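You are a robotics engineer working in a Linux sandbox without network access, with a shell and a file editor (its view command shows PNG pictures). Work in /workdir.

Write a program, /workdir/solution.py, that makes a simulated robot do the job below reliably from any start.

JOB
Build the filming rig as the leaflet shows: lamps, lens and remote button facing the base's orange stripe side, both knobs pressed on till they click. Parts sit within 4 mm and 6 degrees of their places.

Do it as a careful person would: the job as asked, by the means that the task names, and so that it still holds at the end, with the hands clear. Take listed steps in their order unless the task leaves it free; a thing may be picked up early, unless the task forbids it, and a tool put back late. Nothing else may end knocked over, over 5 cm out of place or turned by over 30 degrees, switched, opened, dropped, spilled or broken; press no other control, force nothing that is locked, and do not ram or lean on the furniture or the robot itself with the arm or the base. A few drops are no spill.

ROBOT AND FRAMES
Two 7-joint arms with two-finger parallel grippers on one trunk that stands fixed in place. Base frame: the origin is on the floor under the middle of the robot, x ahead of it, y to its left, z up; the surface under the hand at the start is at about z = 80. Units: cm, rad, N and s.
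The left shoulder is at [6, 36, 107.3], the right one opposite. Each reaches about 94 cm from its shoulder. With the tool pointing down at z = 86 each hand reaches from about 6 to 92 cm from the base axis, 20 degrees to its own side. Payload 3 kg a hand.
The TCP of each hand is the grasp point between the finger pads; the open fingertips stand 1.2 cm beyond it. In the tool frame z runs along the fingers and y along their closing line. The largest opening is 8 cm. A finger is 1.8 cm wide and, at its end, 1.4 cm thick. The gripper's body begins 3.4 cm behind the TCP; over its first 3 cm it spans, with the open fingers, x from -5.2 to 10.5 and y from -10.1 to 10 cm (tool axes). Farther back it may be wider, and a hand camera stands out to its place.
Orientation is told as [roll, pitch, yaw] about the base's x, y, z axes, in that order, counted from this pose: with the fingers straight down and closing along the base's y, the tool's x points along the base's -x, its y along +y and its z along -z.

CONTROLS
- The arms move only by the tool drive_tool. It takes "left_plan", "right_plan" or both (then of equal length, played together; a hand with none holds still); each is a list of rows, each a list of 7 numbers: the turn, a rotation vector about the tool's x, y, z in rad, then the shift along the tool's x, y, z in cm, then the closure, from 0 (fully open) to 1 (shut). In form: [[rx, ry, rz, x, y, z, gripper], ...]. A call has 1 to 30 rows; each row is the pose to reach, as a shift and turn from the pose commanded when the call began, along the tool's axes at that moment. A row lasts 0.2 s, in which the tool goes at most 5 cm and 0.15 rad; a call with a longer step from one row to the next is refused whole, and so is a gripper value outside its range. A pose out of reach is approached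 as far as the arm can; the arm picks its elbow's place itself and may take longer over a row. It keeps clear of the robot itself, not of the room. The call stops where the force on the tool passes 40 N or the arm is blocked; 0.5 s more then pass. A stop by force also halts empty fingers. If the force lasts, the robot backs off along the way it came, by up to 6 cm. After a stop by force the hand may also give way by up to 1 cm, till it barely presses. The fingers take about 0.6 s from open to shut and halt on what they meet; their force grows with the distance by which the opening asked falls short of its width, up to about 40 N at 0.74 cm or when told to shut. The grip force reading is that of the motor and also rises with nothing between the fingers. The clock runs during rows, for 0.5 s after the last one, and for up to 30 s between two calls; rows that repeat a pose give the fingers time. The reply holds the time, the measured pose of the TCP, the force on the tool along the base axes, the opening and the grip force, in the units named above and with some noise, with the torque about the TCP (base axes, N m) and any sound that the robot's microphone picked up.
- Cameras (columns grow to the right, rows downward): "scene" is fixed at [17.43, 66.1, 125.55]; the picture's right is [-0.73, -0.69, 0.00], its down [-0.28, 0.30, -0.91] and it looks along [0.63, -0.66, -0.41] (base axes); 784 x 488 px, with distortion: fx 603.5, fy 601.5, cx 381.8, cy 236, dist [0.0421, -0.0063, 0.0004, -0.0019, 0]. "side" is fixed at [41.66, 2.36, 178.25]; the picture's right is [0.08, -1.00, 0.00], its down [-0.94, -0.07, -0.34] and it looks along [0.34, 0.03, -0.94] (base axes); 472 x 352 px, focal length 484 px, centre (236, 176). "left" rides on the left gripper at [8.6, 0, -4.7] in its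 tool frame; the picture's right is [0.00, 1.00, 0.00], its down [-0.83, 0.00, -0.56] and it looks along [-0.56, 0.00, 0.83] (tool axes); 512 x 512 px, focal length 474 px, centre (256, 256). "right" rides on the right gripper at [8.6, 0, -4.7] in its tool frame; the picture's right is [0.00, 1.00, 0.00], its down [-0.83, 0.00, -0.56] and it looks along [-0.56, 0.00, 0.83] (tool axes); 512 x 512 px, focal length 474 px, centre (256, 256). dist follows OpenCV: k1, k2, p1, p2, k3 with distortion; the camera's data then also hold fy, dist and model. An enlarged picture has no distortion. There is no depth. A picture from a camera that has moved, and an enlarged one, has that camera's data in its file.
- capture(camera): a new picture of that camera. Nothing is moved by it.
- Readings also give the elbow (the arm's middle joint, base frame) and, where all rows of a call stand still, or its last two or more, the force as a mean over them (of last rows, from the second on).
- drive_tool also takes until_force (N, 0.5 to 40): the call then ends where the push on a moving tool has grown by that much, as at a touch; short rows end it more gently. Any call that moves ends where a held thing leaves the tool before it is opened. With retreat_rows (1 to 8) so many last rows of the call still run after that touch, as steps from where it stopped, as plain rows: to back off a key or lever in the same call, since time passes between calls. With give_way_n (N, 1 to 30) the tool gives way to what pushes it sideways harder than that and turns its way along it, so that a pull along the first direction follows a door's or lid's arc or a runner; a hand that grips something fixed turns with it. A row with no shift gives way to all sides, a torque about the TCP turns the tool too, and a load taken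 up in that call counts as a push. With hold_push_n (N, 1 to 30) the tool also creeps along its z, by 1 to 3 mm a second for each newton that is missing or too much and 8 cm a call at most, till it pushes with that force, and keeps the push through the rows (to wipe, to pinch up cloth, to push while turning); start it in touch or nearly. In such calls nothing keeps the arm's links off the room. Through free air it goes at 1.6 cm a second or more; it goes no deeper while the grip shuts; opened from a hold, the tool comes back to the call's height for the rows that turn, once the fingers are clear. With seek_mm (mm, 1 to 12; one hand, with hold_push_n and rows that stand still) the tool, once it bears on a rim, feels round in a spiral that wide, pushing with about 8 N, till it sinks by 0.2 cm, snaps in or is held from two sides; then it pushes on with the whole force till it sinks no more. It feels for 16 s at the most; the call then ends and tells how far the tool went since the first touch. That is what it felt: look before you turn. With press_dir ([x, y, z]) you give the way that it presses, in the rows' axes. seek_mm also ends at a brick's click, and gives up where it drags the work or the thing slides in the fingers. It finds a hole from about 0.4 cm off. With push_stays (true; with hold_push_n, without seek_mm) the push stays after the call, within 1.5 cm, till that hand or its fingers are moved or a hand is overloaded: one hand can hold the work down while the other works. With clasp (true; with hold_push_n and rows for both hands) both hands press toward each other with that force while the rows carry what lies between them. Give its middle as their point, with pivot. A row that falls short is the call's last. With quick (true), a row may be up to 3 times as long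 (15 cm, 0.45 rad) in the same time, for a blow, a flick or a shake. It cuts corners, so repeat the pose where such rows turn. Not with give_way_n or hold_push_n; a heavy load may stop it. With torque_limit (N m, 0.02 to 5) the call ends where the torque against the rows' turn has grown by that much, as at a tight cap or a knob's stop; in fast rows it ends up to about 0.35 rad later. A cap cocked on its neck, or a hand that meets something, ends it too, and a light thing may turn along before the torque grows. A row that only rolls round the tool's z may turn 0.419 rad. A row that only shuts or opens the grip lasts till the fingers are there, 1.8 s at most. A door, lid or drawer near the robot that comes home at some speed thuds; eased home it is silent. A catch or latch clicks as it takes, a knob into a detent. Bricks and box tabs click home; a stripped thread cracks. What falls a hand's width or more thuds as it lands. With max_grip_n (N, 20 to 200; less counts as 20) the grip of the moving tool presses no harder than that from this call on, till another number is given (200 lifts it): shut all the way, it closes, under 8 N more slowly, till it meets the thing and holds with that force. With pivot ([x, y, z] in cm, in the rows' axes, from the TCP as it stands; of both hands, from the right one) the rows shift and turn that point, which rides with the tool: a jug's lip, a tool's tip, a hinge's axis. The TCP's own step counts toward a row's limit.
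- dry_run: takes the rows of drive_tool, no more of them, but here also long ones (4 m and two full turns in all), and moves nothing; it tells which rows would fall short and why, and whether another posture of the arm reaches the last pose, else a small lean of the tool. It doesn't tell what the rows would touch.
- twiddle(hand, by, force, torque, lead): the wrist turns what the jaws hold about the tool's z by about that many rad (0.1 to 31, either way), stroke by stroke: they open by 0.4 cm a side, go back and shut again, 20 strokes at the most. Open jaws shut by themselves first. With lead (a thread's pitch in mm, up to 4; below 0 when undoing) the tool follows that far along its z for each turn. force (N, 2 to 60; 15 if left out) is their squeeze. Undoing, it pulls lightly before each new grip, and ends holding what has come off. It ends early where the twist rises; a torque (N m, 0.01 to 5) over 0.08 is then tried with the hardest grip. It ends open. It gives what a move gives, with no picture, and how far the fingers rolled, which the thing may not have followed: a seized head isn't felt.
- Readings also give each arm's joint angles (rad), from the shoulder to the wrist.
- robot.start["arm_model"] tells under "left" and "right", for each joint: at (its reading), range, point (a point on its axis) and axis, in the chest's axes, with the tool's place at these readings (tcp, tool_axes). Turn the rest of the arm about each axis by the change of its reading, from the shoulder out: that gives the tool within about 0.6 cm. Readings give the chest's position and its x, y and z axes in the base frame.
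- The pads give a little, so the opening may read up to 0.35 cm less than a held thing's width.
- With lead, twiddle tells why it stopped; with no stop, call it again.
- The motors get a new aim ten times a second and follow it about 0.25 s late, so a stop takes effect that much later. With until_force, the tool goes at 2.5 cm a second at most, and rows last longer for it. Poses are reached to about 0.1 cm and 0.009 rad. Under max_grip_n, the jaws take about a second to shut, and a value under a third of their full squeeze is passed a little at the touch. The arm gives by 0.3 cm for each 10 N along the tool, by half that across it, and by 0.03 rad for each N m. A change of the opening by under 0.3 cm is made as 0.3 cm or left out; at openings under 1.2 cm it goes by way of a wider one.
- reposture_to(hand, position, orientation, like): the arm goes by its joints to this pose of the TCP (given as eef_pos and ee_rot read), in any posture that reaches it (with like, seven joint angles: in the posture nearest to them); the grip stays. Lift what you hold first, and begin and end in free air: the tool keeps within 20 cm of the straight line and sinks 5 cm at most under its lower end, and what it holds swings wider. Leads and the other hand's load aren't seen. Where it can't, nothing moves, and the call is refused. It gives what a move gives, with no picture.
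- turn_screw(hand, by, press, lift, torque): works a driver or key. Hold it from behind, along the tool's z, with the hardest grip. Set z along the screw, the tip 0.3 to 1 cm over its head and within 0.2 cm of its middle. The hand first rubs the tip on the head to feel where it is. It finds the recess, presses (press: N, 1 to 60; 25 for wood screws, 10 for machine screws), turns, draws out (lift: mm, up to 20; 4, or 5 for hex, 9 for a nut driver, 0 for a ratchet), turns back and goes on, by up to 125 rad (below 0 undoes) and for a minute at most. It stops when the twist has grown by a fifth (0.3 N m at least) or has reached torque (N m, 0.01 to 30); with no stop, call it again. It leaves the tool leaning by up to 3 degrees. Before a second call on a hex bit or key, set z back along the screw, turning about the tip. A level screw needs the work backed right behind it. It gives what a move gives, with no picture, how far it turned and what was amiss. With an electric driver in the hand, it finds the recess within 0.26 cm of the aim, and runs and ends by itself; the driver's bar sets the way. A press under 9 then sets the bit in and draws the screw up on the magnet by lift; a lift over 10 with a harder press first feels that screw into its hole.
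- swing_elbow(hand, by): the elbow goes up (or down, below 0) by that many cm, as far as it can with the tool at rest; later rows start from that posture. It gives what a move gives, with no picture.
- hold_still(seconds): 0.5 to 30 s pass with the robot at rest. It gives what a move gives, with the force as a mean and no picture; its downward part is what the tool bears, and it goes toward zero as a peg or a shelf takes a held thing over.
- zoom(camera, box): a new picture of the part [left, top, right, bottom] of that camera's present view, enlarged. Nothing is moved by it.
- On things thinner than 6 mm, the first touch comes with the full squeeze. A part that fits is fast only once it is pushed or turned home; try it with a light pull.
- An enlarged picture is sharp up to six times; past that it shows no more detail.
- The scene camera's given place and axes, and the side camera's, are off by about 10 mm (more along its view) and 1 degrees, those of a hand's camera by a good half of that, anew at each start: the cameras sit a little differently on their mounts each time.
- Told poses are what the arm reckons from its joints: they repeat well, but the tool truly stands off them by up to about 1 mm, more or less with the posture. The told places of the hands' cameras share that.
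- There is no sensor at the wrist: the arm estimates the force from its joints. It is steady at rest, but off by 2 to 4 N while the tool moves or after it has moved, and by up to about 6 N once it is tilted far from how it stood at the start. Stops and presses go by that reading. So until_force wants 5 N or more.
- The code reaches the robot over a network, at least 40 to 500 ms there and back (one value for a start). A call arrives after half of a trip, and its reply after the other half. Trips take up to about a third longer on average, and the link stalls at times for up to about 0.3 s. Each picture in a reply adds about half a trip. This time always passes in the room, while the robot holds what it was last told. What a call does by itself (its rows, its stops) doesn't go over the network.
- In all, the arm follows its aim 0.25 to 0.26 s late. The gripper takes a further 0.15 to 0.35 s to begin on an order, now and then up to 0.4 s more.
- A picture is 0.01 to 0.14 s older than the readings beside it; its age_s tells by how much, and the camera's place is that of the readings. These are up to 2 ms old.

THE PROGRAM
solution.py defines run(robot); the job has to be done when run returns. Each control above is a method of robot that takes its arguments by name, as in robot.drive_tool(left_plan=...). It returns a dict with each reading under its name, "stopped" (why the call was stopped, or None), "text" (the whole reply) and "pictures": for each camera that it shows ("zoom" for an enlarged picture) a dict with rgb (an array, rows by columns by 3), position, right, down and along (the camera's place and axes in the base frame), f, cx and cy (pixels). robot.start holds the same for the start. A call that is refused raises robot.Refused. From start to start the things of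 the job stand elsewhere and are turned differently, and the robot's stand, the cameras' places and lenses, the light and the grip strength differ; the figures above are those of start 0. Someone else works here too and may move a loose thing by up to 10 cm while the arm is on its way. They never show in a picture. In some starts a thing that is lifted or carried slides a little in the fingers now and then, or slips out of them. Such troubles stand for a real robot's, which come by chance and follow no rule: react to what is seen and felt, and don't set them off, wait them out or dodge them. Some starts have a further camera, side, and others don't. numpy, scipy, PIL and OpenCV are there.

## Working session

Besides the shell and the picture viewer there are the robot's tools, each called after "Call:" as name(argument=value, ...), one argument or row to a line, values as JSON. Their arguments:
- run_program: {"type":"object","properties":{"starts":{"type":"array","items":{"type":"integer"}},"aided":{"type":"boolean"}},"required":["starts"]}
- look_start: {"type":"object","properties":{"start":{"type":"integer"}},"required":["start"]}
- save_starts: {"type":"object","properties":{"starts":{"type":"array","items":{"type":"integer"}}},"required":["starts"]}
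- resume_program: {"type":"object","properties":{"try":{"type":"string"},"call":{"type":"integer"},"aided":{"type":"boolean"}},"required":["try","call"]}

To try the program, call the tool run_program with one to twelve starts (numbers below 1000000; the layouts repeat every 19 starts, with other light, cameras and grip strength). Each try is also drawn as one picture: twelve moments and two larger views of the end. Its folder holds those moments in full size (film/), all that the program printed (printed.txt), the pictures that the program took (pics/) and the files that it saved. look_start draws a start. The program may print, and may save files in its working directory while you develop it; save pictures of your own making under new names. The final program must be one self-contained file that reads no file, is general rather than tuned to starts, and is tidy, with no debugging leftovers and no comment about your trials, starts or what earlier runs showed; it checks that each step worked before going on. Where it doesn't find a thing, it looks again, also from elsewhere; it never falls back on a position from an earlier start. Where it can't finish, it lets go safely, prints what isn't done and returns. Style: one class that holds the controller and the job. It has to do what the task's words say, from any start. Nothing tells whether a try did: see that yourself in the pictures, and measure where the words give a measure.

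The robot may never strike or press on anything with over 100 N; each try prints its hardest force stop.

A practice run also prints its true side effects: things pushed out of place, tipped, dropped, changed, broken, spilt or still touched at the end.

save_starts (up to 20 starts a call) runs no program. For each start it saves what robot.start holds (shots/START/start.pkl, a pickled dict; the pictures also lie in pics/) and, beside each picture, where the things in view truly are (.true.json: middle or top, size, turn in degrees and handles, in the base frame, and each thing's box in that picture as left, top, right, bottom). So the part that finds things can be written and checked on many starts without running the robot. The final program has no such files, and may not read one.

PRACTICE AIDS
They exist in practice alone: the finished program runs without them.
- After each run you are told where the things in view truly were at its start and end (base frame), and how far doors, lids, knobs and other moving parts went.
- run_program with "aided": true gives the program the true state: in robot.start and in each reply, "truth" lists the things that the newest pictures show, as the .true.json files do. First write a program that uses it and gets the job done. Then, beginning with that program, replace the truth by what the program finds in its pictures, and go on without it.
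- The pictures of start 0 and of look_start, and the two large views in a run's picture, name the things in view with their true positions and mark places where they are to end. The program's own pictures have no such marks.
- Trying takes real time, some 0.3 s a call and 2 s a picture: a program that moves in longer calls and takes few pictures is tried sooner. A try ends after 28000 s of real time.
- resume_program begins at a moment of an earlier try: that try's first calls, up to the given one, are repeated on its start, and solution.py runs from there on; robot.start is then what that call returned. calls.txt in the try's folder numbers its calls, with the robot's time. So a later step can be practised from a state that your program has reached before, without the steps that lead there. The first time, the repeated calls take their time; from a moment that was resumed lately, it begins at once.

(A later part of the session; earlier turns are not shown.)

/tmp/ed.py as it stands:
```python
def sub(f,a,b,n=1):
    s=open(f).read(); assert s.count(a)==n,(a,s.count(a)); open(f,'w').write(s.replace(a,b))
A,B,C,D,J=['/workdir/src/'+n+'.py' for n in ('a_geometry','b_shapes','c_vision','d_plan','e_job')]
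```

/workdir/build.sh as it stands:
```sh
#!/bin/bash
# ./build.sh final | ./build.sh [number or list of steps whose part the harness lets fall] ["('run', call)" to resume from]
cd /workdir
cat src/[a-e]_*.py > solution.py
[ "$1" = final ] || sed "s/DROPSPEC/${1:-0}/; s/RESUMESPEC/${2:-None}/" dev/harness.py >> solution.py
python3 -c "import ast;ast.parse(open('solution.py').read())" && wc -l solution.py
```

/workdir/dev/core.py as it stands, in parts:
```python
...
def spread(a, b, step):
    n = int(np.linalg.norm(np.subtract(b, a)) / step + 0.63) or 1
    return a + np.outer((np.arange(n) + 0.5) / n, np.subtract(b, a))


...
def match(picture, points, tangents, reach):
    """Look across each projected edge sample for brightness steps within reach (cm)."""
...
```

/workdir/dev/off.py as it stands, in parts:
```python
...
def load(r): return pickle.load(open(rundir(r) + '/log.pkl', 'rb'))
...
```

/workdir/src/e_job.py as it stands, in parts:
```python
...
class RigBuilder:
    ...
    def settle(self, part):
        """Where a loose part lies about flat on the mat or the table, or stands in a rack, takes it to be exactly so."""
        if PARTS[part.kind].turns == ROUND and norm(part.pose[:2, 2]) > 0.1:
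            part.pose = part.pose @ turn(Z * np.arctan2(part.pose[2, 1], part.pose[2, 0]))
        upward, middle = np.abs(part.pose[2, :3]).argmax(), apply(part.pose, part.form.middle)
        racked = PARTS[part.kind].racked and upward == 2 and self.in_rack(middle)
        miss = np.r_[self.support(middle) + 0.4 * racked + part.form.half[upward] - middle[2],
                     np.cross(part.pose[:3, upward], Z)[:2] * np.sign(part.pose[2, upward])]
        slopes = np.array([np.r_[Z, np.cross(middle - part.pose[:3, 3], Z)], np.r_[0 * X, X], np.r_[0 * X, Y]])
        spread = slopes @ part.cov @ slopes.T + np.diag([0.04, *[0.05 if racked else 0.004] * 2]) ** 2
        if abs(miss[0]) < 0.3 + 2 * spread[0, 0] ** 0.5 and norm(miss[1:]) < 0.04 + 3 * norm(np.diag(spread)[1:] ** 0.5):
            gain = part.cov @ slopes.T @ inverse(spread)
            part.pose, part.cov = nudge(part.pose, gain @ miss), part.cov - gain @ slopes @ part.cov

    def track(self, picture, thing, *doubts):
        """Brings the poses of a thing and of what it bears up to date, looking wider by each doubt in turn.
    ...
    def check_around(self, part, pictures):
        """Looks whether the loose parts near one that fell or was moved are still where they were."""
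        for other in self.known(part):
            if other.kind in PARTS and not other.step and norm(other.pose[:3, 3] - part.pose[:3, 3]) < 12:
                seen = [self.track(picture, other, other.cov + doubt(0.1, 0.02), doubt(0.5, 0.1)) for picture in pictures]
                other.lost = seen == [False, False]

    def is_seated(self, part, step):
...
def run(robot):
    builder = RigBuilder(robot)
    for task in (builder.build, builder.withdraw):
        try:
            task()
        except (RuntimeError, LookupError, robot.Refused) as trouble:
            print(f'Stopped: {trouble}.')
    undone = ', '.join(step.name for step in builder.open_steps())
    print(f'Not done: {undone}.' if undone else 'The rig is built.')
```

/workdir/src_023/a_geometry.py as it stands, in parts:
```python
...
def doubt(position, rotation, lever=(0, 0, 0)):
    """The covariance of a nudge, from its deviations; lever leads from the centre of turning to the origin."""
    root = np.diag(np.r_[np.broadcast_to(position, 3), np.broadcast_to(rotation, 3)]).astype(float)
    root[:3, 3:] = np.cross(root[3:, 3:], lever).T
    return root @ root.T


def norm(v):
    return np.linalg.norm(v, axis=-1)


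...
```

```bash
cd /workdir; for f in runs/0[12]*/trace.txt; do grep -E "PLAN|EXC in adv|FOUND|< take False|DROP" $f | grep -B1 -A1 "take False" | cut -c1-130 | sed "s|^|$(echo $f | cut -d/ -f2) |"; done | head -90
```

```text
010_start14 [ 375.4 c192] PLAN left post left cost 30.1 w1.58 STATION [51.  0. 80.] [0.  0.  9.3] [-13. -29.] -1 21.5 -> [-5. -5.] -45 25.2 cp
010_start14 [ 385.9 c194] < take False
010_start14 [ 385.9 c195] PLAN left post left cost 30.7 w1.58 STATION [51.  0. 80.] [0.  0.  9.3] [ -9. -41.] 0 23.4 -> [-11. -11.] -45 27.9 c
016_start3 [ 333.9 c152] PLAN right lamp left cost 0.6 w5.6  [0. 0. 5.] [0. 0.] 0 19.3 -> [0. 0.] -1 4.1 cpu 0.9
016_start3 [ 337.1 c154] < take False
016_start3 [ 409.6 c170] FOUND lamp [79.95  9.7  84.56] [-93.4 -33.2 -39. ] cpu 58
017_start2 [ 790.1 c263] PLAN camera left cost 12.2 w5.38 STATION [56.  5. 80.] [0.3 0.  3.4] [-4. -9.] -183 3.2 -> [ 40. -40.] -135 21.6 cpu
017_start2 [ 812.5 c266] < take False
017_start2 [ 858.6 c279] FOUND camera [62.66 25.11 80.99] [  2.2 -97.   -2. ] cpu 29
017_start2 [ 858.6 c280] PLAN camera left cost 32.9 w5.38 STATION [69. 14. 83.] [0.3 0.  3.4] [ 3. -7.] 0 25.9 -> [ 0. -0.] -45 17.4 cpu 1.7
017_start2 [ 872.7 c282] < take False
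017_start2 [ 949.0 c302] FOUND camera [84.82 12.46 82.63] [ 68.1  -1.1 165.7] cpu 50
018_start1 [ 388.8 c169] PLAN camera right cost 2.0 w5.38  [0.  0.  3.4] [ 0. 15.] 0 15.3 -> [-0. 16.] 0 6.4 cpu 0.4
018_start1 [ 396.2 c171] < take False
018_start1 [ 404.1 c175] FOUND camera [ 69.63 -39.35  82.75] [-0.  0. -2.] cpu 14 err [ 0.03 -0.05 -0.05] tilt 0/0
018_start4 [ 519.7 c197] PLAN left post left cost 3.2 w1.58  [0.  0.  9.3] [-29. -12.] -24 0.9 -> [ 0. 15.] 0 4.0 cpu 3.5
018_start4 [ 539.3 c199] < take False
018_start4 [ 539.3 c200] PLAN left post left cost 7.3 w1.58  [0.39 0.   9.8 ] [-38. -17.] 57 1.3 -> [ 0. -0.] 0 9.2 cpu 6.4
018_start4 [ 550.4 c202] < take False
018_start4 [ 550.4 c203] PLAN left post left cost 3.1 w1.58  [0.  0.  9.3] [-32. -24.] -200 4.6 -> [ 0. -0.] 0 9.6 cpu 3.6
018_start4 [ 565.8 c207] < take False
018_start4 [ 565.8 c208] PLAN left post left cost 2.8 w1.58  [0.  0.  9.3] [-24. -19.] 44 1.3 -> [  0. -24.] 0 17.1 cpu 0.3
018_start4 [ 576.7 c211] < take False
018_start4 [ 576.7 c212] PLAN left post left cost 2.7 w1.58  [0.  0.  9.3] [-33. -21.] -193 4.9 -> [ 0. -7.] 0 12.0 cpu 0.3
018_start4 [ 587.3 c215] < take False
018_start4 [ 587.3 c216] PLAN left post left cost 3.5 w1.58  [0.7 0.  9.3] [-29. -17.] 48 1.5 -> [  0. -24.] 0 17.7 cpu 3.3
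018_start4 [ 600.8 c219] < take False
018_start4 [ 600.8 c220] PLAN left post left cost 2.9 w1.58  [0.  0.  9.3] [-39. -25.] -191 5.4 -> [ 0. -0.] 0 9.6 cpu 0.3
018_start4 [ 611.7 c223] < take False
018_start4 [ 611.7 c224] PLAN left post left cost 8.2 w1.58  [ 0.84   0.    11.379] [-25. -16.] 56 1.2 -> [  0. -30.] 0 19.3 cpu 7.0
018_start4 [ 629.6 c227] < take False
018_start4 [ 629.6 c228] PLAN left post left cost 3.1 w1.58  [0.  0.  9.3] [-42. -28.] -187 5.1 -> [0. 7.] 0 7.0 cpu 2.8
018_start4 [ 643.0 c231] < take False
018_start4 [ 643.0 c232] PLAN left post left cost 8.6 w1.58  [-1.026  0.     9.536] [-13. -23.] -117 2.1 -> [45. -0.] -90 3.3 cpu 6.9
018_start5 [ 182.1 c61] PLAN microphone left cost 5.5 w1.8  [0.62 0.   5.9 ] [ 39. -40.] -136 18.5 -> [-17. -29.] -30 18.0 cpu 4.8
018_start5 [ 189.3 c64] < take False
018_start5 [ 199.3 c68] FOUND microphone [61.33 -0.15 81.38] [ 43.5 -81.8  43.8] cpu 13 err [ 0.03 -0.05 -0.02] tilt 90/90
018_start8 [ 141.4 c61] PLAN remote right cost 30.8 w5.2 STATION [45.  7. 81.] [ 0.233 -1.969  2.6  ] [-10. -31.] 174 2.5 -> [ 11. -11.] 45 2
018_start8 [ 166.9 c64] < take False
018_start8 [ 181.8 c70] FOUND remote [81.42 18.78 82.97] [ 42.7 -30.5  10.3] cpu 14 err [16.72 19.38 -1.73] tilt 0/52 BIG
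018_start8 --
018_start8 [ 217.0 c80] PLAN remote left cost 29.5 w5.2 STATION [45.  3. 81.] [-0.033  0.869  2.6  ] [  1. -15.] -1 5.0 -> [11. 11.] -45 24.0
018_start8 [ 234.2 c82] < take False
018_start8 [ 234.2 c83] PLAN remote left cost 30.4 w5.2 STATION [45.  3. 81.] [-0.033  1.969  2.6  ] [  7. -14.] 5 4.3 -> [11. 11.] -45 24.1 
018_start8 --
018_start8 [ 286.9 c109] PLAN remote left cost 31.9 w5.2 STATION [48.  7. 81.] [0.433 1.969 2.6  ] [ 11. -44.] -176 10.0 -> [11. 11.] -45 23.
018_start8 [ 300.8 c112] < take False
018_start8 [ 311.9 c117] FOUND remote [81.8   9.78 83.07] [  1.3 -29.4  -0.7] cpu 12 err [17.1  10.38 -1.63] tilt 0/29 BIG
018_start8 [ 311.9 c118] PLAN remote left cost 2.3 w3  [0.88 0.   4.2 ] [  1. -14.] 0 4.8 -> [-0. 15.] 0 6.0 cpu 0.2
018_start8 [ 327.0 c120] < take False
018_start8 [ 334.3 c124] FOUND remote [82.85 21.89 82.58] [-11.9 -31.   -5.1] cpu 13 err [18.15 22.49 -2.12] tilt 0/33 BIG
018_start8 [ 334.3 c125] PLAN remote left cost 6.1 w1.2  [ 0.    -1.333  5.669] [  2. -31.] -91 12.7 -> [15. -0.] -90 7.7 cpu 1.8
018_start8 [ 354.6 c127] < take False
018_start8 [ 354.6 c127] EXC in advance RuntimeError('no grasp brings the remote to its place')
018_start8 --
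018_start8 [ 376.4 c137] PLAN remote left cost 32.9 w1.2 STATION [55. 14. 82.] [ 0.  -1.1  0.4] [ -3. -28.] -92 12.4 -> [ 42. -42.] -135 28.5
018_start8 [ 398.3 c139] < take False
018_start8 [ 398.3 c140] PLAN remote left cost 37.6 w3.0 STATION [46.  5. 85.] [-0.433  0.     0.631] [ 29. -41.] -178 11.1 -> [11. 11.] -45 
018_start8 [ 407.0 c142] < take False
018_start8 [ 419.6 c147] FOUND remote [77.85 25.43 83.87] [  25.5  117.5 -105.9] cpu 15 err [13.15 26.03 -0.83] tilt 0/95 BIG
018_start8 [ 419.6 c148] PLAN remote left cost 30.6 w5.2 STATION [45.  3. 81.] [ 0.  -1.1  2.6] [  6. -12.] -178 12.1 -> [-11. -11.] -45 34.1
018_start8 [ 446.5 c151] < take False
018_start8 [ 457.3 c156] FOUND remote [84.4   9.61 81.98] [-99.5 -17.5 -47.2] cpu 12 err [19.7  10.21 -2.72] tilt 0/97 BIG
018_start8 --
018_start8 [ 511.4 c167] PLAN remote right cost 29.5 w5.2 STATION [48.  3. 81.] [-0.  -0.9  2.6] [ 10. -13.] 1 9.6 -> [0. 0.] 45 22.9 cpu 3.8
018_start8 [ 515.6 c169] < take False
018_start8 [ 527.1 c174] FOUND remote [78.12 -2.33 83.82] [-22.4 -39.3  -7.1] cpu 15 err [13.42 -1.73 -0.88] tilt 0/45 BIG
018_start8 [ 527.1 c175] PLAN remote left cost 2.8 w3  [0.88 0.   4.2 ] [-23. -23.] -10 8.2 -> [ 0. 15.] 0 6.0 cpu 0.2
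018_start8 [ 545.5 c177] < take False
018_start8 [ 557.1 c182] FOUND remote [64.58 -0.63 84.77] [0.6 0.5 0.4] cpu 13 err [-0.12 -0.03  0.07] tilt 0/1
020_start13 [ 461.2 c204] PLAN cradle left cost 3.1 w6.2  [0. 0. 3.] [-0. -7.] -180 2.3 -> [ 0. -7.] -180 3.5 cpu 1.9
020_start13 [ 475.3 c207] < take False
020_start13 [ 523.8 c222] FOUND cradle [82.75 40.03 82.24] [  0.3  -0.  173.3] cpu 50 err [-0.05  0.03  0.04] tilt 0/0
020_start7 [ 393.3 c151] PLAN windshield right cost 0.6 w3.4  [0.  0.  3.3] [ 0. -0.] -26 12.6 -> [0. 0.] 0 14.0 cpu 0.3
020_start7 [ 396.8 c153] < take False
020_start7 [ 396.8 c154] PLAN windshield right cost 0.6 w3.4  [0.  0.  3.3] [ 0. -0.] 4 13.4 -> [0. 0.] 0 14.0 cpu 0.3
021_start55 [1455.2 c521] PLAN left knob left cost 2.6 w1.8  [0.  0.  1.7] [ -0. -10.] -107 12.0 -> [ -0. -11.] -1 3.9 cpu 0.9
021_start55 [1477.3 c524] < take False
021_start55 [1515.9 c538] FOUND knob [76.41 20.79 81.34] [-59.5 -75.  -59.6] cpu 32 err [ -3.39  36.79 -16.56] tilt 3/90 BIG
023_start145 [ 351.8 c171] PLAN left lamp left cost 0.5 w5.6  [0. 0. 5.] [-0. -0.] 0 17.1 -> [ 0. -0.] -1 7.9 cpu 0.8
023_start145 [ 355.1 c173] < take False
023_start145 [ 411.7 c187] FOUND lamp [76.92 20.34 83.93] [-0.  -0.2 -9.7] cpu 71 
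```

```bash
cd /workdir; cat > /tmp/e2.py <<'E'
exec(open('/tmp/ed.py').read())
sub(J,'''"""Where a loose part lies about flat on the mat or the table, or stands in a rack, takes it to be exactly so."""''',
'''"""Where a loose part lies about flat on the mat or table, or stands in a rack, takes it to be exactly so."""''')
sub(J,'''        if abs(miss[0]) < 0.3 + 2 * spread[0, 0] ** 0.5 and norm(miss[1:]) < 0.04 + 3 * norm(np.diag(spread)[1:] ** 0.5):
''','''        deviations = np.sqrt(np.diag(spread))
        if abs(miss[0]) < 0.3 + 2 * deviations[0] and norm(miss[1:]) < 0.04 + 3 * norm(deviations[1:]):
''')
sub(J,'''                seen = [self.track(picture, other, other.cov + doubt(0.1, 0.02), doubt(0.5, 0.1)) for picture in pictures]
''','''                seen = [self.track(picture, other, other.cov + doubt(0.1, 0.02), doubt(0.5, 0.1))
                        for picture in pictures]
''')
sub(J,"except (RuntimeError, LookupError, robot.Refused) as trouble:","except (RuntimeError, LookupError, np.linalg.LinAlgError, robot.Refused) as trouble:")
E
python3 /tmp/e2.py; awk 'length>120{print FILENAME":"FNR": "length}' src/*.py; ./build.sh; python3 -c "print([s%19 for s in (163,167,152,153,156,169)])"
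```

```text
1825 solution.py
[11, 15, 0, 1, 4, 17]
```

Call:
run_program(
  starts=[163,167,152,153,156,169],
)

```text
start 163: the program ran to its end; ended at 751 s after 323 calls; force stops 0; side effects: none; picture: runs/024_start163/film.png
truly, at the start (base frame, cm): rig base middle [72.3, 5.0, 82.5], turned -90.0 degrees; long post middle [62.3, 25.5, 86.4], turned -90.0 degrees; long post middle [74.3, 25.5, 86.4], turned -90.0 degrees; short post middle [68.3, 25.5, 84.4], turned -90.0 degrees; lamp head middle [63.0, 34.0, 84.0], turned -90.0 degrees; battery pack middle [48.9, -20.4, 82.6], turned 178.0 degrees; orange filter middle [77.0, -16.5, 84.8], turned -90.0 degrees; lamp head middle [73.0, 34.0, 84.0], turned -90.0 degrees; battery pack middle [52.2, -28.8, 80.8], turned 140.0 degrees; blue filter middle [70.5, -16.5, 84.8], turned -90.0 degrees; camera cradle middle [81.8, 36.0, 82.2], turned -90.0 degrees; pocket camera middle [69.9, -28.0, 82.8], turned -90.0 degrees; stick microphone middle [80.3, 25.5, 84.5], turned -90.0 degrees; microphone windshield middle [78.8, -28.0, 82.6], turned -90.0 degrees; shutter remote middle [63.8, -16.5, 83.5], turned -90.0 degrees; lamp knob middle [62.3, 41.0, 81.2], turned -90.0 degrees
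truly, at the end (base frame, cm): rig base middle [72.3, 5.0, 82.5], turned -90.0 degrees; long post middle [74.2, -6.0, 87.6], turned -90.0 degrees; long post middle [74.2, 16.0, 87.6], turned -90.0 degrees; short post middle [74.1, 5.0, 85.6], turned 180.0 degrees; lamp head middle [75.0, -6.0, 94.4], turned -90.0 degrees; battery pack middle [76.6, -5.9, 93.8], turned 90.0 degrees; orange filter middle [73.1, 15.9, 95.3], turned -90.0 degrees; lamp head middle [75.1, 16.0, 94.4], turned -90.0 degrees; battery pack middle [76.6, 16.0, 93.8], turned -90.0 degrees; blue filter middle [73.0, -5.9, 95.3], turned -90.0 degrees; camera cradle middle [74.1, 5.0, 89.0], turned -91.0 degrees; pocket camera middle [73.7, 5.1, 91.9], turned -91.0 degrees; stick microphone middle [69.7, 10.6, 85.7], turned -147.0 degrees; microphone windshield middle [69.7, 10.6, 88.7], turned -143.0 degrees; shutter remote middle [69.7, -0.6, 84.7], turned -90.0 degrees; lamp knob middle [74.7, -6.0, 97.9], turned -85.0 degrees
The rig is built.
time 750.6 done 16

start 167: the program ran to its end; ended at 820 s after 309 calls; force stops 0; side effects: none; picture: runs/024_start167/film.png
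truly, at the start (base frame, cm): rig base middle [67.3, -5.0, 82.5], turned -90.0 degrees; long post middle [57.3, 15.5, 86.4], turned -90.0 degrees; long post middle [69.3, 15.5, 86.4], turned -90.0 degrees; short post middle [63.3, 15.5, 84.4], turned -90.0 degrees; lamp head middle [58.0, 24.0, 84.0], turned -90.0 degrees; battery pack middle [56.8, -35.0, 83.1], turned -90.0 degrees; orange filter middle [72.0, -26.5, 84.8], turned -90.0 degrees; lamp head middle [68.0, 24.0, 84.0], turned -90.0 degrees; battery pack middle [42.3, -26.1, 82.6], turned -97.0 degrees; blue filter middle [65.5, -26.5, 84.8], turned -90.0 degrees; camera cradle middle [76.8, 26.0, 82.2], turned -90.0 degrees; pocket camera middle [64.9, -38.0, 82.8], turned -90.0 degrees; stick microphone middle [75.3, 15.5, 84.5], turned -90.0 degrees; microphone windshield middle [73.8, -38.0, 82.6], turned -90.0 degrees; shutter remote middle [58.8, -26.5, 83.5], turned -90.0 degrees; lamp knob middle [49.4, 30.8, 81.0], turned 88.0 degrees
truly, at the end (base frame, cm): rig base middle [67.3, -5.0, 82.5], turned -90.0 degrees; long post middle [69.2, -16.0, 87.6], turned 180.0 degrees; long post middle [69.1, 6.0, 87.6], turned -90.0 degrees; short post middle [69.1, -5.0, 85.6], turned 180.0 degrees; lamp head middle [70.1, -16.0, 94.4], turned -90.0 degrees; battery pack middle [71.6, -16.0, 93.8], turned -90.0 degrees; orange filter middle [67.7, 6.0, 95.2], turned -90.0 degrees; lamp head middle [69.8, 6.0, 94.4], turned -90.0 degrees; battery pack middle [71.3, 5.9, 93.9], turned -90.0 degrees; blue filter middle [68.1, -16.0, 95.3], turned -90.0 degrees; camera cradle middle [69.1, -5.0, 89.0], turned -91.0 degrees; pocket camera middle [68.8, -5.0, 91.9], turned -91.0 degrees; stick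 microphone middle [64.7, 0.6, 85.7], turned -83.0 degrees; microphone windshield middle [64.7, 0.6, 88.7], turned -52.0 degrees; shutter remote middle [64.7, -10.6, 84.7], turned -90.0 degrees; lamp knob middle [69.8, -16.0, 97.9], turned -88.0 degrees
The rig is built.
time 819.6 done 16

start 152: the program ran to its end; ended at 1231 s after 440 calls; force stops 0; side effects: none; picture: runs/024_start152/film.png
truly, at the start (base frame, cm): rig base middle [77.3, 5.0, 82.5], turned -90.0 degrees; long post middle [67.3, 25.5, 86.4], turned -90.0 degrees; long post middle [79.3, 25.5, 86.4], turned -90.0 degrees; short post middle [73.3, 25.5, 84.4], turned -90.0 degrees; lamp head middle [68.0, 34.0, 84.0], turned -90.0 degrees; battery pack middle [66.8, -25.0, 83.1], turned -90.0 degrees; orange filter middle [82.0, -16.5, 84.8], turned -90.0 degrees; lamp head middle [78.0, 34.0, 84.0], turned -90.0 degrees; battery pack middle [57.2, -18.2, 80.8], turned -93.0 degrees; blue filter middle [75.5, -16.5, 84.8], turned -90.0 degrees; camera cradle middle [86.8, 36.0, 82.2], turned -90.0 degrees; pocket camera middle [74.9, -28.0, 82.8], turned -90.0 degrees; stick microphone middle [85.3, 25.5, 84.5], turned -90.0 degrees; microphone windshield middle [83.8, -28.0, 82.6], turned -90.0 degrees; shutter remote middle [68.8, -16.5, 83.5], turned -90.0 degrees; lamp knob middle [59.5, 36.6, 81.0], turned -54.0 degrees
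truly, at the end (base frame, cm): rig base middle [77.3, 5.0, 82.5], turned -90.0 degrees; long post middle [79.2, -6.0, 87.6], turned -90.0 degrees; long post middle [79.2, 16.0, 87.6], turned -90.0 degrees; short post middle [79.1, 5.0, 85.6], turned 179.0 degrees; lamp head middle [80.1, -6.0, 94.4], turned -90.0 degrees; battery pack middle [81.7, -6.0, 93.8], turned -90.0 degrees; orange filter middle [78.1, 16.0, 95.3], turned -90.0 degrees; lamp head middle [80.1, 16.0, 94.4], turned -90.0 degrees; battery pack middle [81.7, 16.0, 93.8], turned 90.0 degrees; blue filter middle [78.1, -6.0, 95.3], turned -90.0 degrees; camera cradle middle [79.1, 5.0, 89.0], turned -91.0 degrees; pocket camera middle [78.7, 5.0, 91.9], turned -91.0 degrees; stick microphone middle [74.7, 10.6, 85.7], turned -97.0 degrees; microphone windshield middle [74.7, 10.6, 88.7], turned -94.0 degrees; shutter remote middle [74.7, -0.6, 84.7], turned -90.0 degrees; lamp knob middle [79.8, -6.0, 97.9], turned 93.0 degrees
Setback: the camera slipped out of the fingers.
The rig is built.
time 1230.4 done 16

start 153: the program ran to its end; ended at 995 s after 374 calls; force stops 0; side effects: none; picture: runs/024_start153/film.png
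truly, at the start (base frame, cm): rig base middle [67.3, -10.0, 82.5], turned -90.0 degrees; long post middle [57.3, 10.5, 86.4], turned -90.0 degrees; long post middle [69.3, 10.5, 86.4], turned -90.0 degrees; short post middle [63.3, 10.5, 84.4], turned -90.0 degrees; lamp head middle [58.0, 19.0, 84.0], turned -90.0 degrees; battery pack middle [56.8, -40.0, 83.1], turned -90.0 degrees; orange filter middle [72.0, -31.5, 84.8], turned -90.0 degrees; lamp head middle [68.0, 19.0, 84.0], turned -90.0 degrees; battery pack middle [56.8, -46.0, 83.1], turned -90.0 degrees; blue filter middle [65.5, -31.5, 84.8], turned -90.0 degrees; camera cradle middle [76.8, 21.0, 82.2], turned -90.0 degrees; pocket camera middle [64.9, -43.0, 82.8], turned -90.0 degrees; stick microphone middle [75.3, 10.5, 84.5], turned -90.0 degrees; microphone windshield middle [73.8, -43.0, 82.6], turned -90.0 degrees; shutter remote middle [58.8, -31.5, 83.5], turned -90.0 degrees; lamp knob middle [49.6, 21.2, 81.0], turned 81.0 degrees
truly, at the end (base frame, cm): rig base middle [67.3, -10.0, 82.5], turned -90.0 degrees; long post middle [69.2, -21.0, 87.6], turned 180.0 degrees; long post middle [69.1, 1.0, 87.6], turned -90.0 degrees; short post middle [69.1, -10.0, 85.6], turned 180.0 degrees; lamp head middle [70.1, -21.0, 94.4], turned -90.0 degrees; battery pack middle [71.7, -21.0, 93.8], turned 90.0 degrees; orange filter middle [67.7, 1.0, 95.2], turned -90.0 degrees; lamp head middle [69.8, 0.9, 94.4], turned -90.0 degrees; battery pack middle [71.3, 0.9, 93.9], turned -90.0 degrees; blue filter middle [68.0, -21.1, 95.3], turned -90.0 degrees; camera cradle middle [69.1, -10.0, 89.0], turned 89.0 degrees; pocket camera middle [68.6, -10.0, 91.9], turned -91.0 degrees; stick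 microphone middle [64.7, -4.4, 85.7], turned -87.0 degrees; microphone windshield middle [64.6, -4.4, 88.7], turned -60.0 degrees; shutter remote middle [64.7, -15.6, 84.7], turned -90.0 degrees; lamp knob middle [69.8, -21.0, 97.9], turned -103.0 degrees
The rig is built.
time 994.8 done 16

start 156: the program ran to its end; ended at 858 s after 350 calls; force stops 0; side effects: none; picture: runs/024_start156/film.png
truly, at the start (base frame, cm): rig base middle [72.3, 5.0, 82.5], turned -90.0 degrees; long post middle [62.3, 25.5, 86.4], turned -90.0 degrees; long post middle [74.3, 25.5, 86.4], turned -90.0 degrees; short post middle [68.3, 25.5, 84.4], turned -90.0 degrees; lamp head middle [63.0, 34.0, 84.0], turned -90.0 degrees; battery pack middle [51.7, -22.6, 80.8], turned 131.0 degrees; orange filter middle [77.0, -16.5, 84.8], turned -90.0 degrees; lamp head middle [73.0, 34.0, 84.0], turned -90.0 degrees; battery pack middle [51.3, -13.9, 82.6], turned 162.0 degrees; blue filter middle [70.5, -16.5, 84.8], turned -90.0 degrees; camera cradle middle [81.8, 36.0, 82.2], turned -90.0 degrees; pocket camera middle [69.9, -28.0, 82.8], turned -90.0 degrees; stick microphone middle [80.3, 25.5, 84.5], turned -90.0 degrees; microphone windshield middle [78.8, -28.0, 82.6], turned -90.0 degrees; shutter remote middle [63.8, -16.5, 83.5], turned -90.0 degrees; lamp knob middle [62.3, 41.0, 81.2], turned -90.0 degrees
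truly, at the end (base frame, cm): rig base middle [72.3, 5.0, 82.5], turned -90.0 degrees; long post middle [74.2, -6.0, 87.6], turned -90.0 degrees; long post middle [74.2, 16.0, 87.6], turned -90.0 degrees; short post middle [74.1, 5.0, 85.6], turned 180.0 degrees; lamp head middle [75.1, -6.0, 94.4], turned -90.0 degrees; battery pack middle [76.7, 16.0, 93.8], turned -90.0 degrees; orange filter middle [73.1, 16.0, 95.3], turned -90.0 degrees; lamp head middle [75.1, 16.0, 94.4], turned -90.0 degrees; battery pack middle [76.7, -6.0, 93.8], turned 90.0 degrees; blue filter middle [73.1, -6.0, 95.3], turned -90.0 degrees; camera cradle middle [74.1, 5.0, 89.0], turned -90.0 degrees; pocket camera middle [73.6, 5.0, 91.9], turned -90.0 degrees; stick microphone middle [69.7, 10.6, 85.7], turned -93.0 degrees; microphone windshield middle [69.7, 10.7, 88.7], turned -136.0 degrees; shutter remote middle [69.8, -0.6, 84.7], turned -90.0 degrees; lamp knob middle [74.8, 16.0, 97.9], turned -104.0 degrees
The rig is built.
time 858.0 done 16

start 169: the program ran to its end; ended at 831 s after 358 calls; force stops 0; side effects: none; picture: runs/024_start169/film.png
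truly, at the start (base frame, cm): rig base middle [77.3, -5.0, 82.5], turned -90.0 degrees; long post middle [67.3, 15.5, 86.4], turned -90.0 degrees; long post middle [79.3, 15.5, 86.4], turned -90.0 degrees; short post middle [73.3, 15.5, 84.4], turned -90.0 degrees; lamp head middle [68.0, 24.0, 84.0], turned -90.0 degrees; battery pack middle [57.3, -25.2, 82.6], turned -33.0 degrees; orange filter middle [82.0, -26.5, 84.8], turned -90.0 degrees; lamp head middle [78.0, 24.0, 84.0], turned -90.0 degrees; battery pack middle [53.8, -34.1, 82.6], turned 151.0 degrees; blue filter middle [75.5, -26.5, 84.8], turned -90.0 degrees; camera cradle middle [86.8, 26.0, 82.2], turned -90.0 degrees; pocket camera middle [74.9, -38.0, 82.8], turned -90.0 degrees; stick microphone middle [85.3, 15.5, 84.5], turned -90.0 degrees; microphone windshield middle [83.8, -38.0, 82.6], turned -90.0 degrees; shutter remote middle [68.8, -26.5, 83.5], turned -90.0 degrees; lamp knob middle [67.3, 31.0, 81.2], turned -90.0 degrees
truly, at the end (base frame, cm): rig base middle [77.3, -5.0, 82.5], turned -90.0 degrees; long post middle [79.2, -16.0, 87.6], turned -90.0 degrees; long post middle [79.2, 6.0, 87.6], turned -90.0 degrees; short post middle [79.1, -5.0, 85.6], turned 180.0 degrees; lamp head middle [80.1, 6.0, 94.4], turned -90.0 degrees; battery pack middle [81.6, -16.0, 93.8], turned -90.0 degrees; orange filter middle [78.1, 5.9, 95.3], turned -90.0 degrees; lamp head middle [80.1, -16.0, 94.4], turned -90.0 degrees; battery pack middle [81.6, 6.0, 93.8], turned -90.0 degrees; blue filter middle [78.1, -16.0, 95.3], turned -90.0 degrees; camera cradle middle [79.1, -5.0, 89.0], turned -90.0 degrees; pocket camera middle [78.7, -5.0, 91.9], turned -90.0 degrees; stick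 microphone middle [74.7, 0.6, 85.7], turned -103.0 degrees; microphone windshield middle [74.7, 0.6, 88.7], turned -136.0 degrees; shutter remote middle [74.7, -10.6, 84.7], turned -90.0 degrees; lamp knob middle [79.8, 6.0, 97.9], turned -73.0 degrees
The rig is built.
time 830.9 done 16
```

View /workdir/runs/024_start153/film.png

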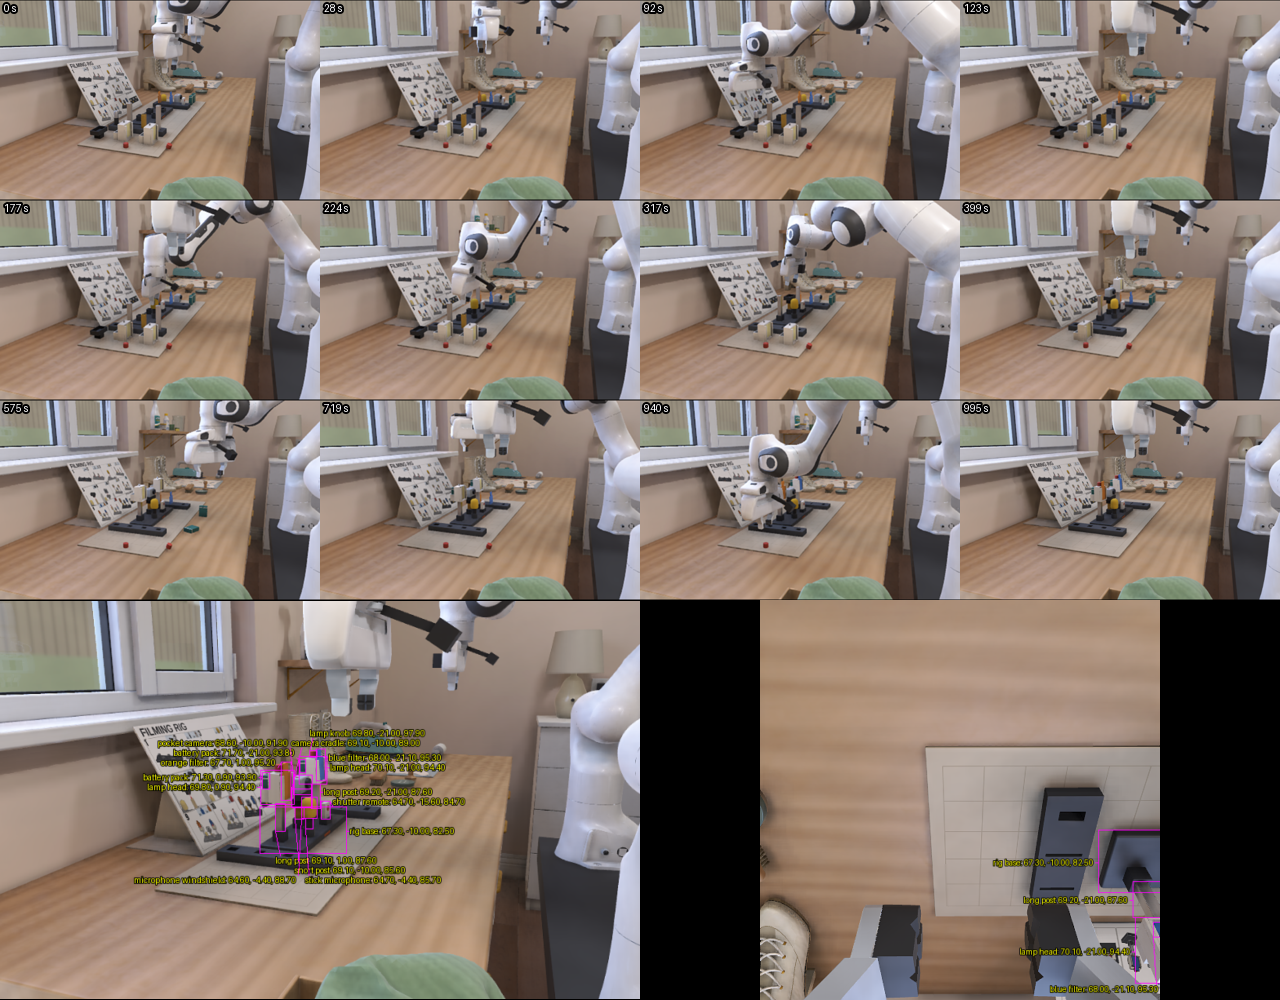

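```bash
cd /workdir; for s in 153 167; do grep -E "PLAN|DONE|EXC in adv|FOUND|take False" runs/024_start$s/trace.txt | sed -n '/battery/,$p' | cut -c1-170; echo; done
```

```text
[ 443.3 c185] PLAN right battery right cost 3.9 w1.6 STATION [ 46. -21.  80.] [0.  0.  4.2] [ 0. -0.] 90 29.9 -> [ 0. -0.] 0 37.5 cpu 7.5
[ 467.5 c199] PLAN right battery right cost 1.2 w3.8  [0.7 0.  4.3] [0. 0.] 0 28.4 -> [0. 0.] -1 12.3 cpu 2.4
[ 490.5 c210] PLAN right battery right cost 4.6 w3.8 STATION [46.  1. 80.] [-0.264  0.005  6.304] [0. 0.] -1 11.3 -> [-37.  38.] 45 6.0 cpu 3.9
[ 579.4 c233] FOUND battery [46.56  1.22 80.75] [-49.7  79.7  49.6] cpu 82 
[ 612.7 c235] PLAN right battery right cost 1.3 w3.8  [0.7 0.  4.3] [ 0. -0.] 90 37.3 -> [0. 0.] -1 12.2 cpu 8.0
[ 644.8 c249] DONE right battery [0. 0. 0.] [0. 0. 0.] abs [ 71.22 -21.07  93.96] [ 0.1  0.4 -0.9]
[ 644.8 c250] PLAN left battery right cost 9.5 w3.8 STATION [ 57. -21.  80.] [-0.7  0.   4.6] [-40.  20.] 64 7.3 -> [ 32. -32.] 45 37.0 cpu 5.9
[ 680.7 c264] PLAN left battery right cost 1.5 w3.8  [-0.7  0.   4.3] [-0.  0.] 45 26.7 -> [0. 0.] 0 4.5 cpu 1.1
[ 724.3 c282] DONE left battery [-0.05 -0.    0.01] [-0.1 -0.5 -0.1] abs [71.1   0.91 93.95] [ 0.   0.6 -0.3]
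[ 724.3 c283] PLAN orange filter right cost 2.2 w0.3  [0.  0.  7.9] [-0.  4.] 89 12.8 -> [0. 1.] 90 7.3 cpu 1.6
[ 800.1 c308] DONE orange filter [-0.02  0.02  0.01] [-0.3  0.3 -0.5] abs [67.48  0.96 95.31] [-0.2  1.1 -1.1]
[ 800.1 c309] PLAN blue filter right cost 2.2 w0.3  [0.  0.  7.9] [0. 4.] 90 19.3 -> [-0.  3.] 90 14.1 cpu 1.7
[ 875.5 c334] DONE blue filter [-0.   -0.02 -0.  ] [0.5 0.8 0.8] abs [ 67.91 -20.99  95.34] [0.3 4.6 0.5]
[ 875.5 c335] PLAN right knob right cost 2.8 w1.8  [0.  0.  1.7] [  0. -13.] 181 11.3 -> [-0. -3.] 0 15.1 cpu 3.3
[ 930.4 c352] DONE right knob [0. 0. 0.] [0. 0. 0.] abs [ 69.73 -21.03  97.93] [0.1 3.8 0. ]
[ 936.8 c354] PLAN left knob left cost 1.3 w1.8  [0.  0.  1.7] [-0. -0.] -5 22.4 -> [-0.  1.] -1 7.0 cpu 1.8
[ 968.0 c369] DONE left knob [0. 0. 0.] [0. 0. 0.] abs [69.22  0.94 97.95] [ 0.1  0.5 -0.3]

[ 453.5 c183] PLAN right battery right cost 1.3 w3.8  [0.7 0.  4.3] [0. 0.] 0 29.1 -> [0. 0.] 0 11.1 cpu 2.1
[ 485.2 c197] DONE right battery [0. 0. 0.] [0. 0. 0.] abs [ 71.25 -16.11  93.94] [0.  0.2 0.5]
[ 485.2 c198] PLAN left battery right cost 1.8 w3.8  [0.7 0.  4.3] [-1. -7.] -7 44.6 -> [-0. -7.] -1 3.9 cpu 1.0
[ 521.1 c212] DONE left battery [0. 0. 0.] [0. 0. 0.] abs [71.3   5.89 93.92] [-0.1  0.1 -0.4]
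[ 521.1 c213] PLAN orange filter right cost 2.2 w0.3  [0.  0.  7.9] [ 1. -4.] 92 15.3 -> [-0.  0.] 90 4.9 cpu 1.5
[ 603.6 c243] DONE orange filter [-0.04  0.02 -0.01] [-0.8  0.4 -0.6] abs [67.66  6.   95.18] [-0.7  0.8 -1.1]
[ 603.6 c244] PLAN blue filter right cost 2.2 w0.3  [0.  0.  7.9] [0. 4.] 90 18.7 -> [-0.  4.] 90 12.6 cpu 1.8
[ 683.3 c269] DONE blue filter [ 0.1  -0.02  0.01] [ 0.7 -0.4  0.9] abs [ 68.13 -16.19  95.32] [0.5 3.3 0.6]
[ 709.4 c271] PLAN right knob left cost 2.9 w1.8  [0.  0.  1.7] [1. 9.] -4 33.5 -> [ -0. -20.] -180 2.9 cpu 9.1
[ 748.7 c287] DONE right knob [0. 0. 0.] [ 0.  0. -0.] abs [ 69.72 -16.18  97.97] [-0.1  3.1 -0.1]
[ 748.7 c288] PLAN left knob left cost 1.3 w1.8  [0.  0.  1.7] [ 0. -0.] -18 23.0 -> [0. 1.] -1 9.2 cpu 1.8
[ 790.8 c304] DONE left knob [0. 0. 0.] [0. 0. 0.] abs [69.33  5.94 98.  ] [-0.1  0.7 -0.3]
```

```bash
cd /workdir; cat > dev/lean.py <<'E'
import sys,pickle,re,numpy as np
for run in sys.argv[1:]:
    L=pickle.load(open(f'/workdir/runs/{run}/log.pkl','rb')); T={}
    for l in open(f'/workdir/runs/{run}/trace.txt'):
        m=re.match(r'\[ *([\d.]+) c(\d+)\]',l)
        if m: T[int(m.group(2))]=float(m.group(1))
    for side in ('right','left'):
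        out=[];last=None
        log=L['log']+[dict(call=max(T),state=L['end'])]
        for prev,e in zip(log,log[1:]):
            th={t['step']:t for t in e['state']['things'] if t['step']}
            if side+' lamp' not in th: continue
            p=th[side+' lamp']['pose']; b=e['state']['things'][0]['pose']
            tag=''.join(c for c,n in (('B',side+' battery'),('F','orange filter' if side=='left' else 'blue filter'),('K',side+' knob')) if n in th)
            cur=(round(np.degrees(p[0,2]),1),tag)
            if last is None or abs(cur[0]-last[0])>0.45 or cur[1]!=last[1]: out.append(f"{T.get(prev['call'],0):.0f}s {cur[0]}{tag}({p[0,3]-b[0,3]-1.8:+.2f})"); last=cur
        print(run[4:],side,' | '.join(out))
E
python3 dev/lean.py 024_start153 024_start167 024_start163 024_start152 024_start156 024_start169 023_start135 023_start142 023_start145 023_start151
```

```text
start153 right 382s 0.0(+0.02) | 635s 0.4B(+0.04) | 724s 3.0B(+0.08) | 846s 3.3BF(+0.16) | 876s 3.8BF(+0.14) | 919s 3.8BFK(+0.19)
start153 left 420s -0.1(+0.01) | 703s 0.3B(+0.04) | 724s 1.1B(-0.00) | 771s 1.0BF(-0.01) | 951s 0.5BF(+0.02) | 957s 0.5BFK(+0.04)
start167 right 393s -0.6(-0.07) | 404s 0.1(-0.04) | 475s 0.2B(-0.06) | 604s 3.6B(+0.14) | 652s 3.3BF(+0.16) | 736s 3.1BFK(+0.17) | 802s 3.8BFK(+0.14)
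start167 left 434s -0.1(-0.01) | 445s 0.4(+0.02) | 511s 0.1B(+0.01) | 548s 1.1B(+0.12) | 581s 1.1BF(+0.10) | 604s 0.5BF(-0.01) | 778s 0.7BFK(+0.01)
start163 right 358s -0.2(-0.02) | 431s 0.2B(+0.05) | 571s 2.8B(+0.04) | 613s 2.7BF(+0.11) | 677s 2.9BFK(+0.07)
start163 left 390s -0.1(-0.00) | 500s 0.2B(+0.02) | 534s 1.8B(+0.10) | 545s 1.7BF(+0.13) | 571s 3.1BF(+0.10) | 706s 3.6BF(+0.15) | 712s 3.7BFK(+0.18)
start152 right 693s -0.3(-0.14) | 702s 0.3(-0.06) | 803s 0.2B(-0.03) | 823s 2.0B(-0.00) | 927s 2.9B(+0.09) | 1034s 3.5B(+0.16) | 1079s 3.4BF(+0.16) | 1152s 3.2BFK(+0.22) | 1212s 3.8BFK(+0.16)
start152 left 726s 0.4(+0.07) | 890s 0.3B(+0.00) | 981s 2.2B(+0.10) | 1016s 2.3BF(+0.11) | 1185s 3.1BF(+0.16) | 1191s 3.4BFK(+0.18) | 1212s 3.9BFK(+0.17)
start156 right 369s -0.5(-0.04) | 379s 0.2(+0.01) | 446s 0.2B(+0.05) | 572s 2.1B(+0.15) | 668s 3.1B(+0.11) | 716s 3.4BF(+0.18) | 783s 3.4BFK(+0.14)
start156 left 403s -0.0(-0.03) | 522s 0.3B(-0.01) | 559s 2.5B(+0.19) | 642s 3.0BF(+0.11) | 746s 3.6BF(+0.16) | 819s 3.7BFK(+0.15)
start169 right 384s 0.2(-0.02) | 454s 0.3B(+0.04) | 612s 3.5B(+0.14) | 653s 3.5BF(+0.17) | 681s 2.1BF(-0.07) | 760s 2.2BFK(-0.03) | 816s 3.4BFK(+0.16)
start169 left 419s -0.2(-0.01) | 429s 0.3(+0.01) | 516s 0.2B(+0.06) | 550s 1.4B(+0.05) | 592s 1.4BF(+0.03) | 612s 2.9BF(+0.14) | 791s 3.6BF(+0.17) | 796s 3.6BFK(+0.19)
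start135 right 351s -0.3(-0.09) | 419s 0.2(-0.01) | 423s 0.1B(-0.01) | 490s 2.5B(+0.09) | 589s 3.2B(+0.19) | 632s 3.2BF(+0.17) | 745s 3.5BFK(+0.14)
start135 left 384s -0.4(-0.03) | 393s 0.1(+0.02) | 458s 0.2B(+0.03) | 542s 2.3B(+0.11) | 565s 2.7BF(+0.10) | 589s 2.1BF(+0.10) | 656s 2.6BF(+0.10) | 776s 3.2BF(+0.18) | 781s 3.2BFK(+0.18)
start142 right 575s -0.1(+0.01) | 653s 0.4(-0.03) | 760s 0.3B(-0.06) | 781s 1.9B(-0.00) | 890s 3.2B(+0.10) | 933s 3.1BF(+0.13) | 963s 3.6BF(+0.13) | 1001s 3.7BFK(+0.16)
start142 left 612s -0.2(+0.05) | 653s 0.3(+0.03) | 813s 0.3B(+0.03) | 848s 1.9B(+0.09) | 861s 2.1BF(+0.11) | 890s 3.5BF(+0.15) | 1039s 3.6BFK(+0.17)
start145 right 335s -0.3(-0.10) | 508s 0.2(-0.06) | 512s 0.3B(+0.00) | 609s 3.6B(+0.16) | 648s 3.5BF(+0.19) | 707s 3.6BFK(+0.19)
start145 left 461s -0.2(-0.02) | 537s 0.3(+0.00) | 542s 0.3B(+0.04) | 572s 1.9B(+0.16) | 583s 1.8BF(+0.21) | 609s 3.7BF(+0.16) | 740s 3.6BFK(+0.17)
start151 right 325s -0.5(-0.06) | 333s 0.1(+0.00) | 385s 0.2B(+0.10) | 489s 2.7B(+0.09) | 526s 2.6BF(+0.06) | 552s 3.1BF(+0.11) | 605s 3.2BFK(+0.13)
start151 left 353s -0.0(-0.01) | 419s 0.2B(+0.05) | 452s 1.9B(+0.06) | 463s 1.9BF(+0.02) | 489s 3.4BF(+0.16) | 689s 3.6BFK(+0.17)
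```

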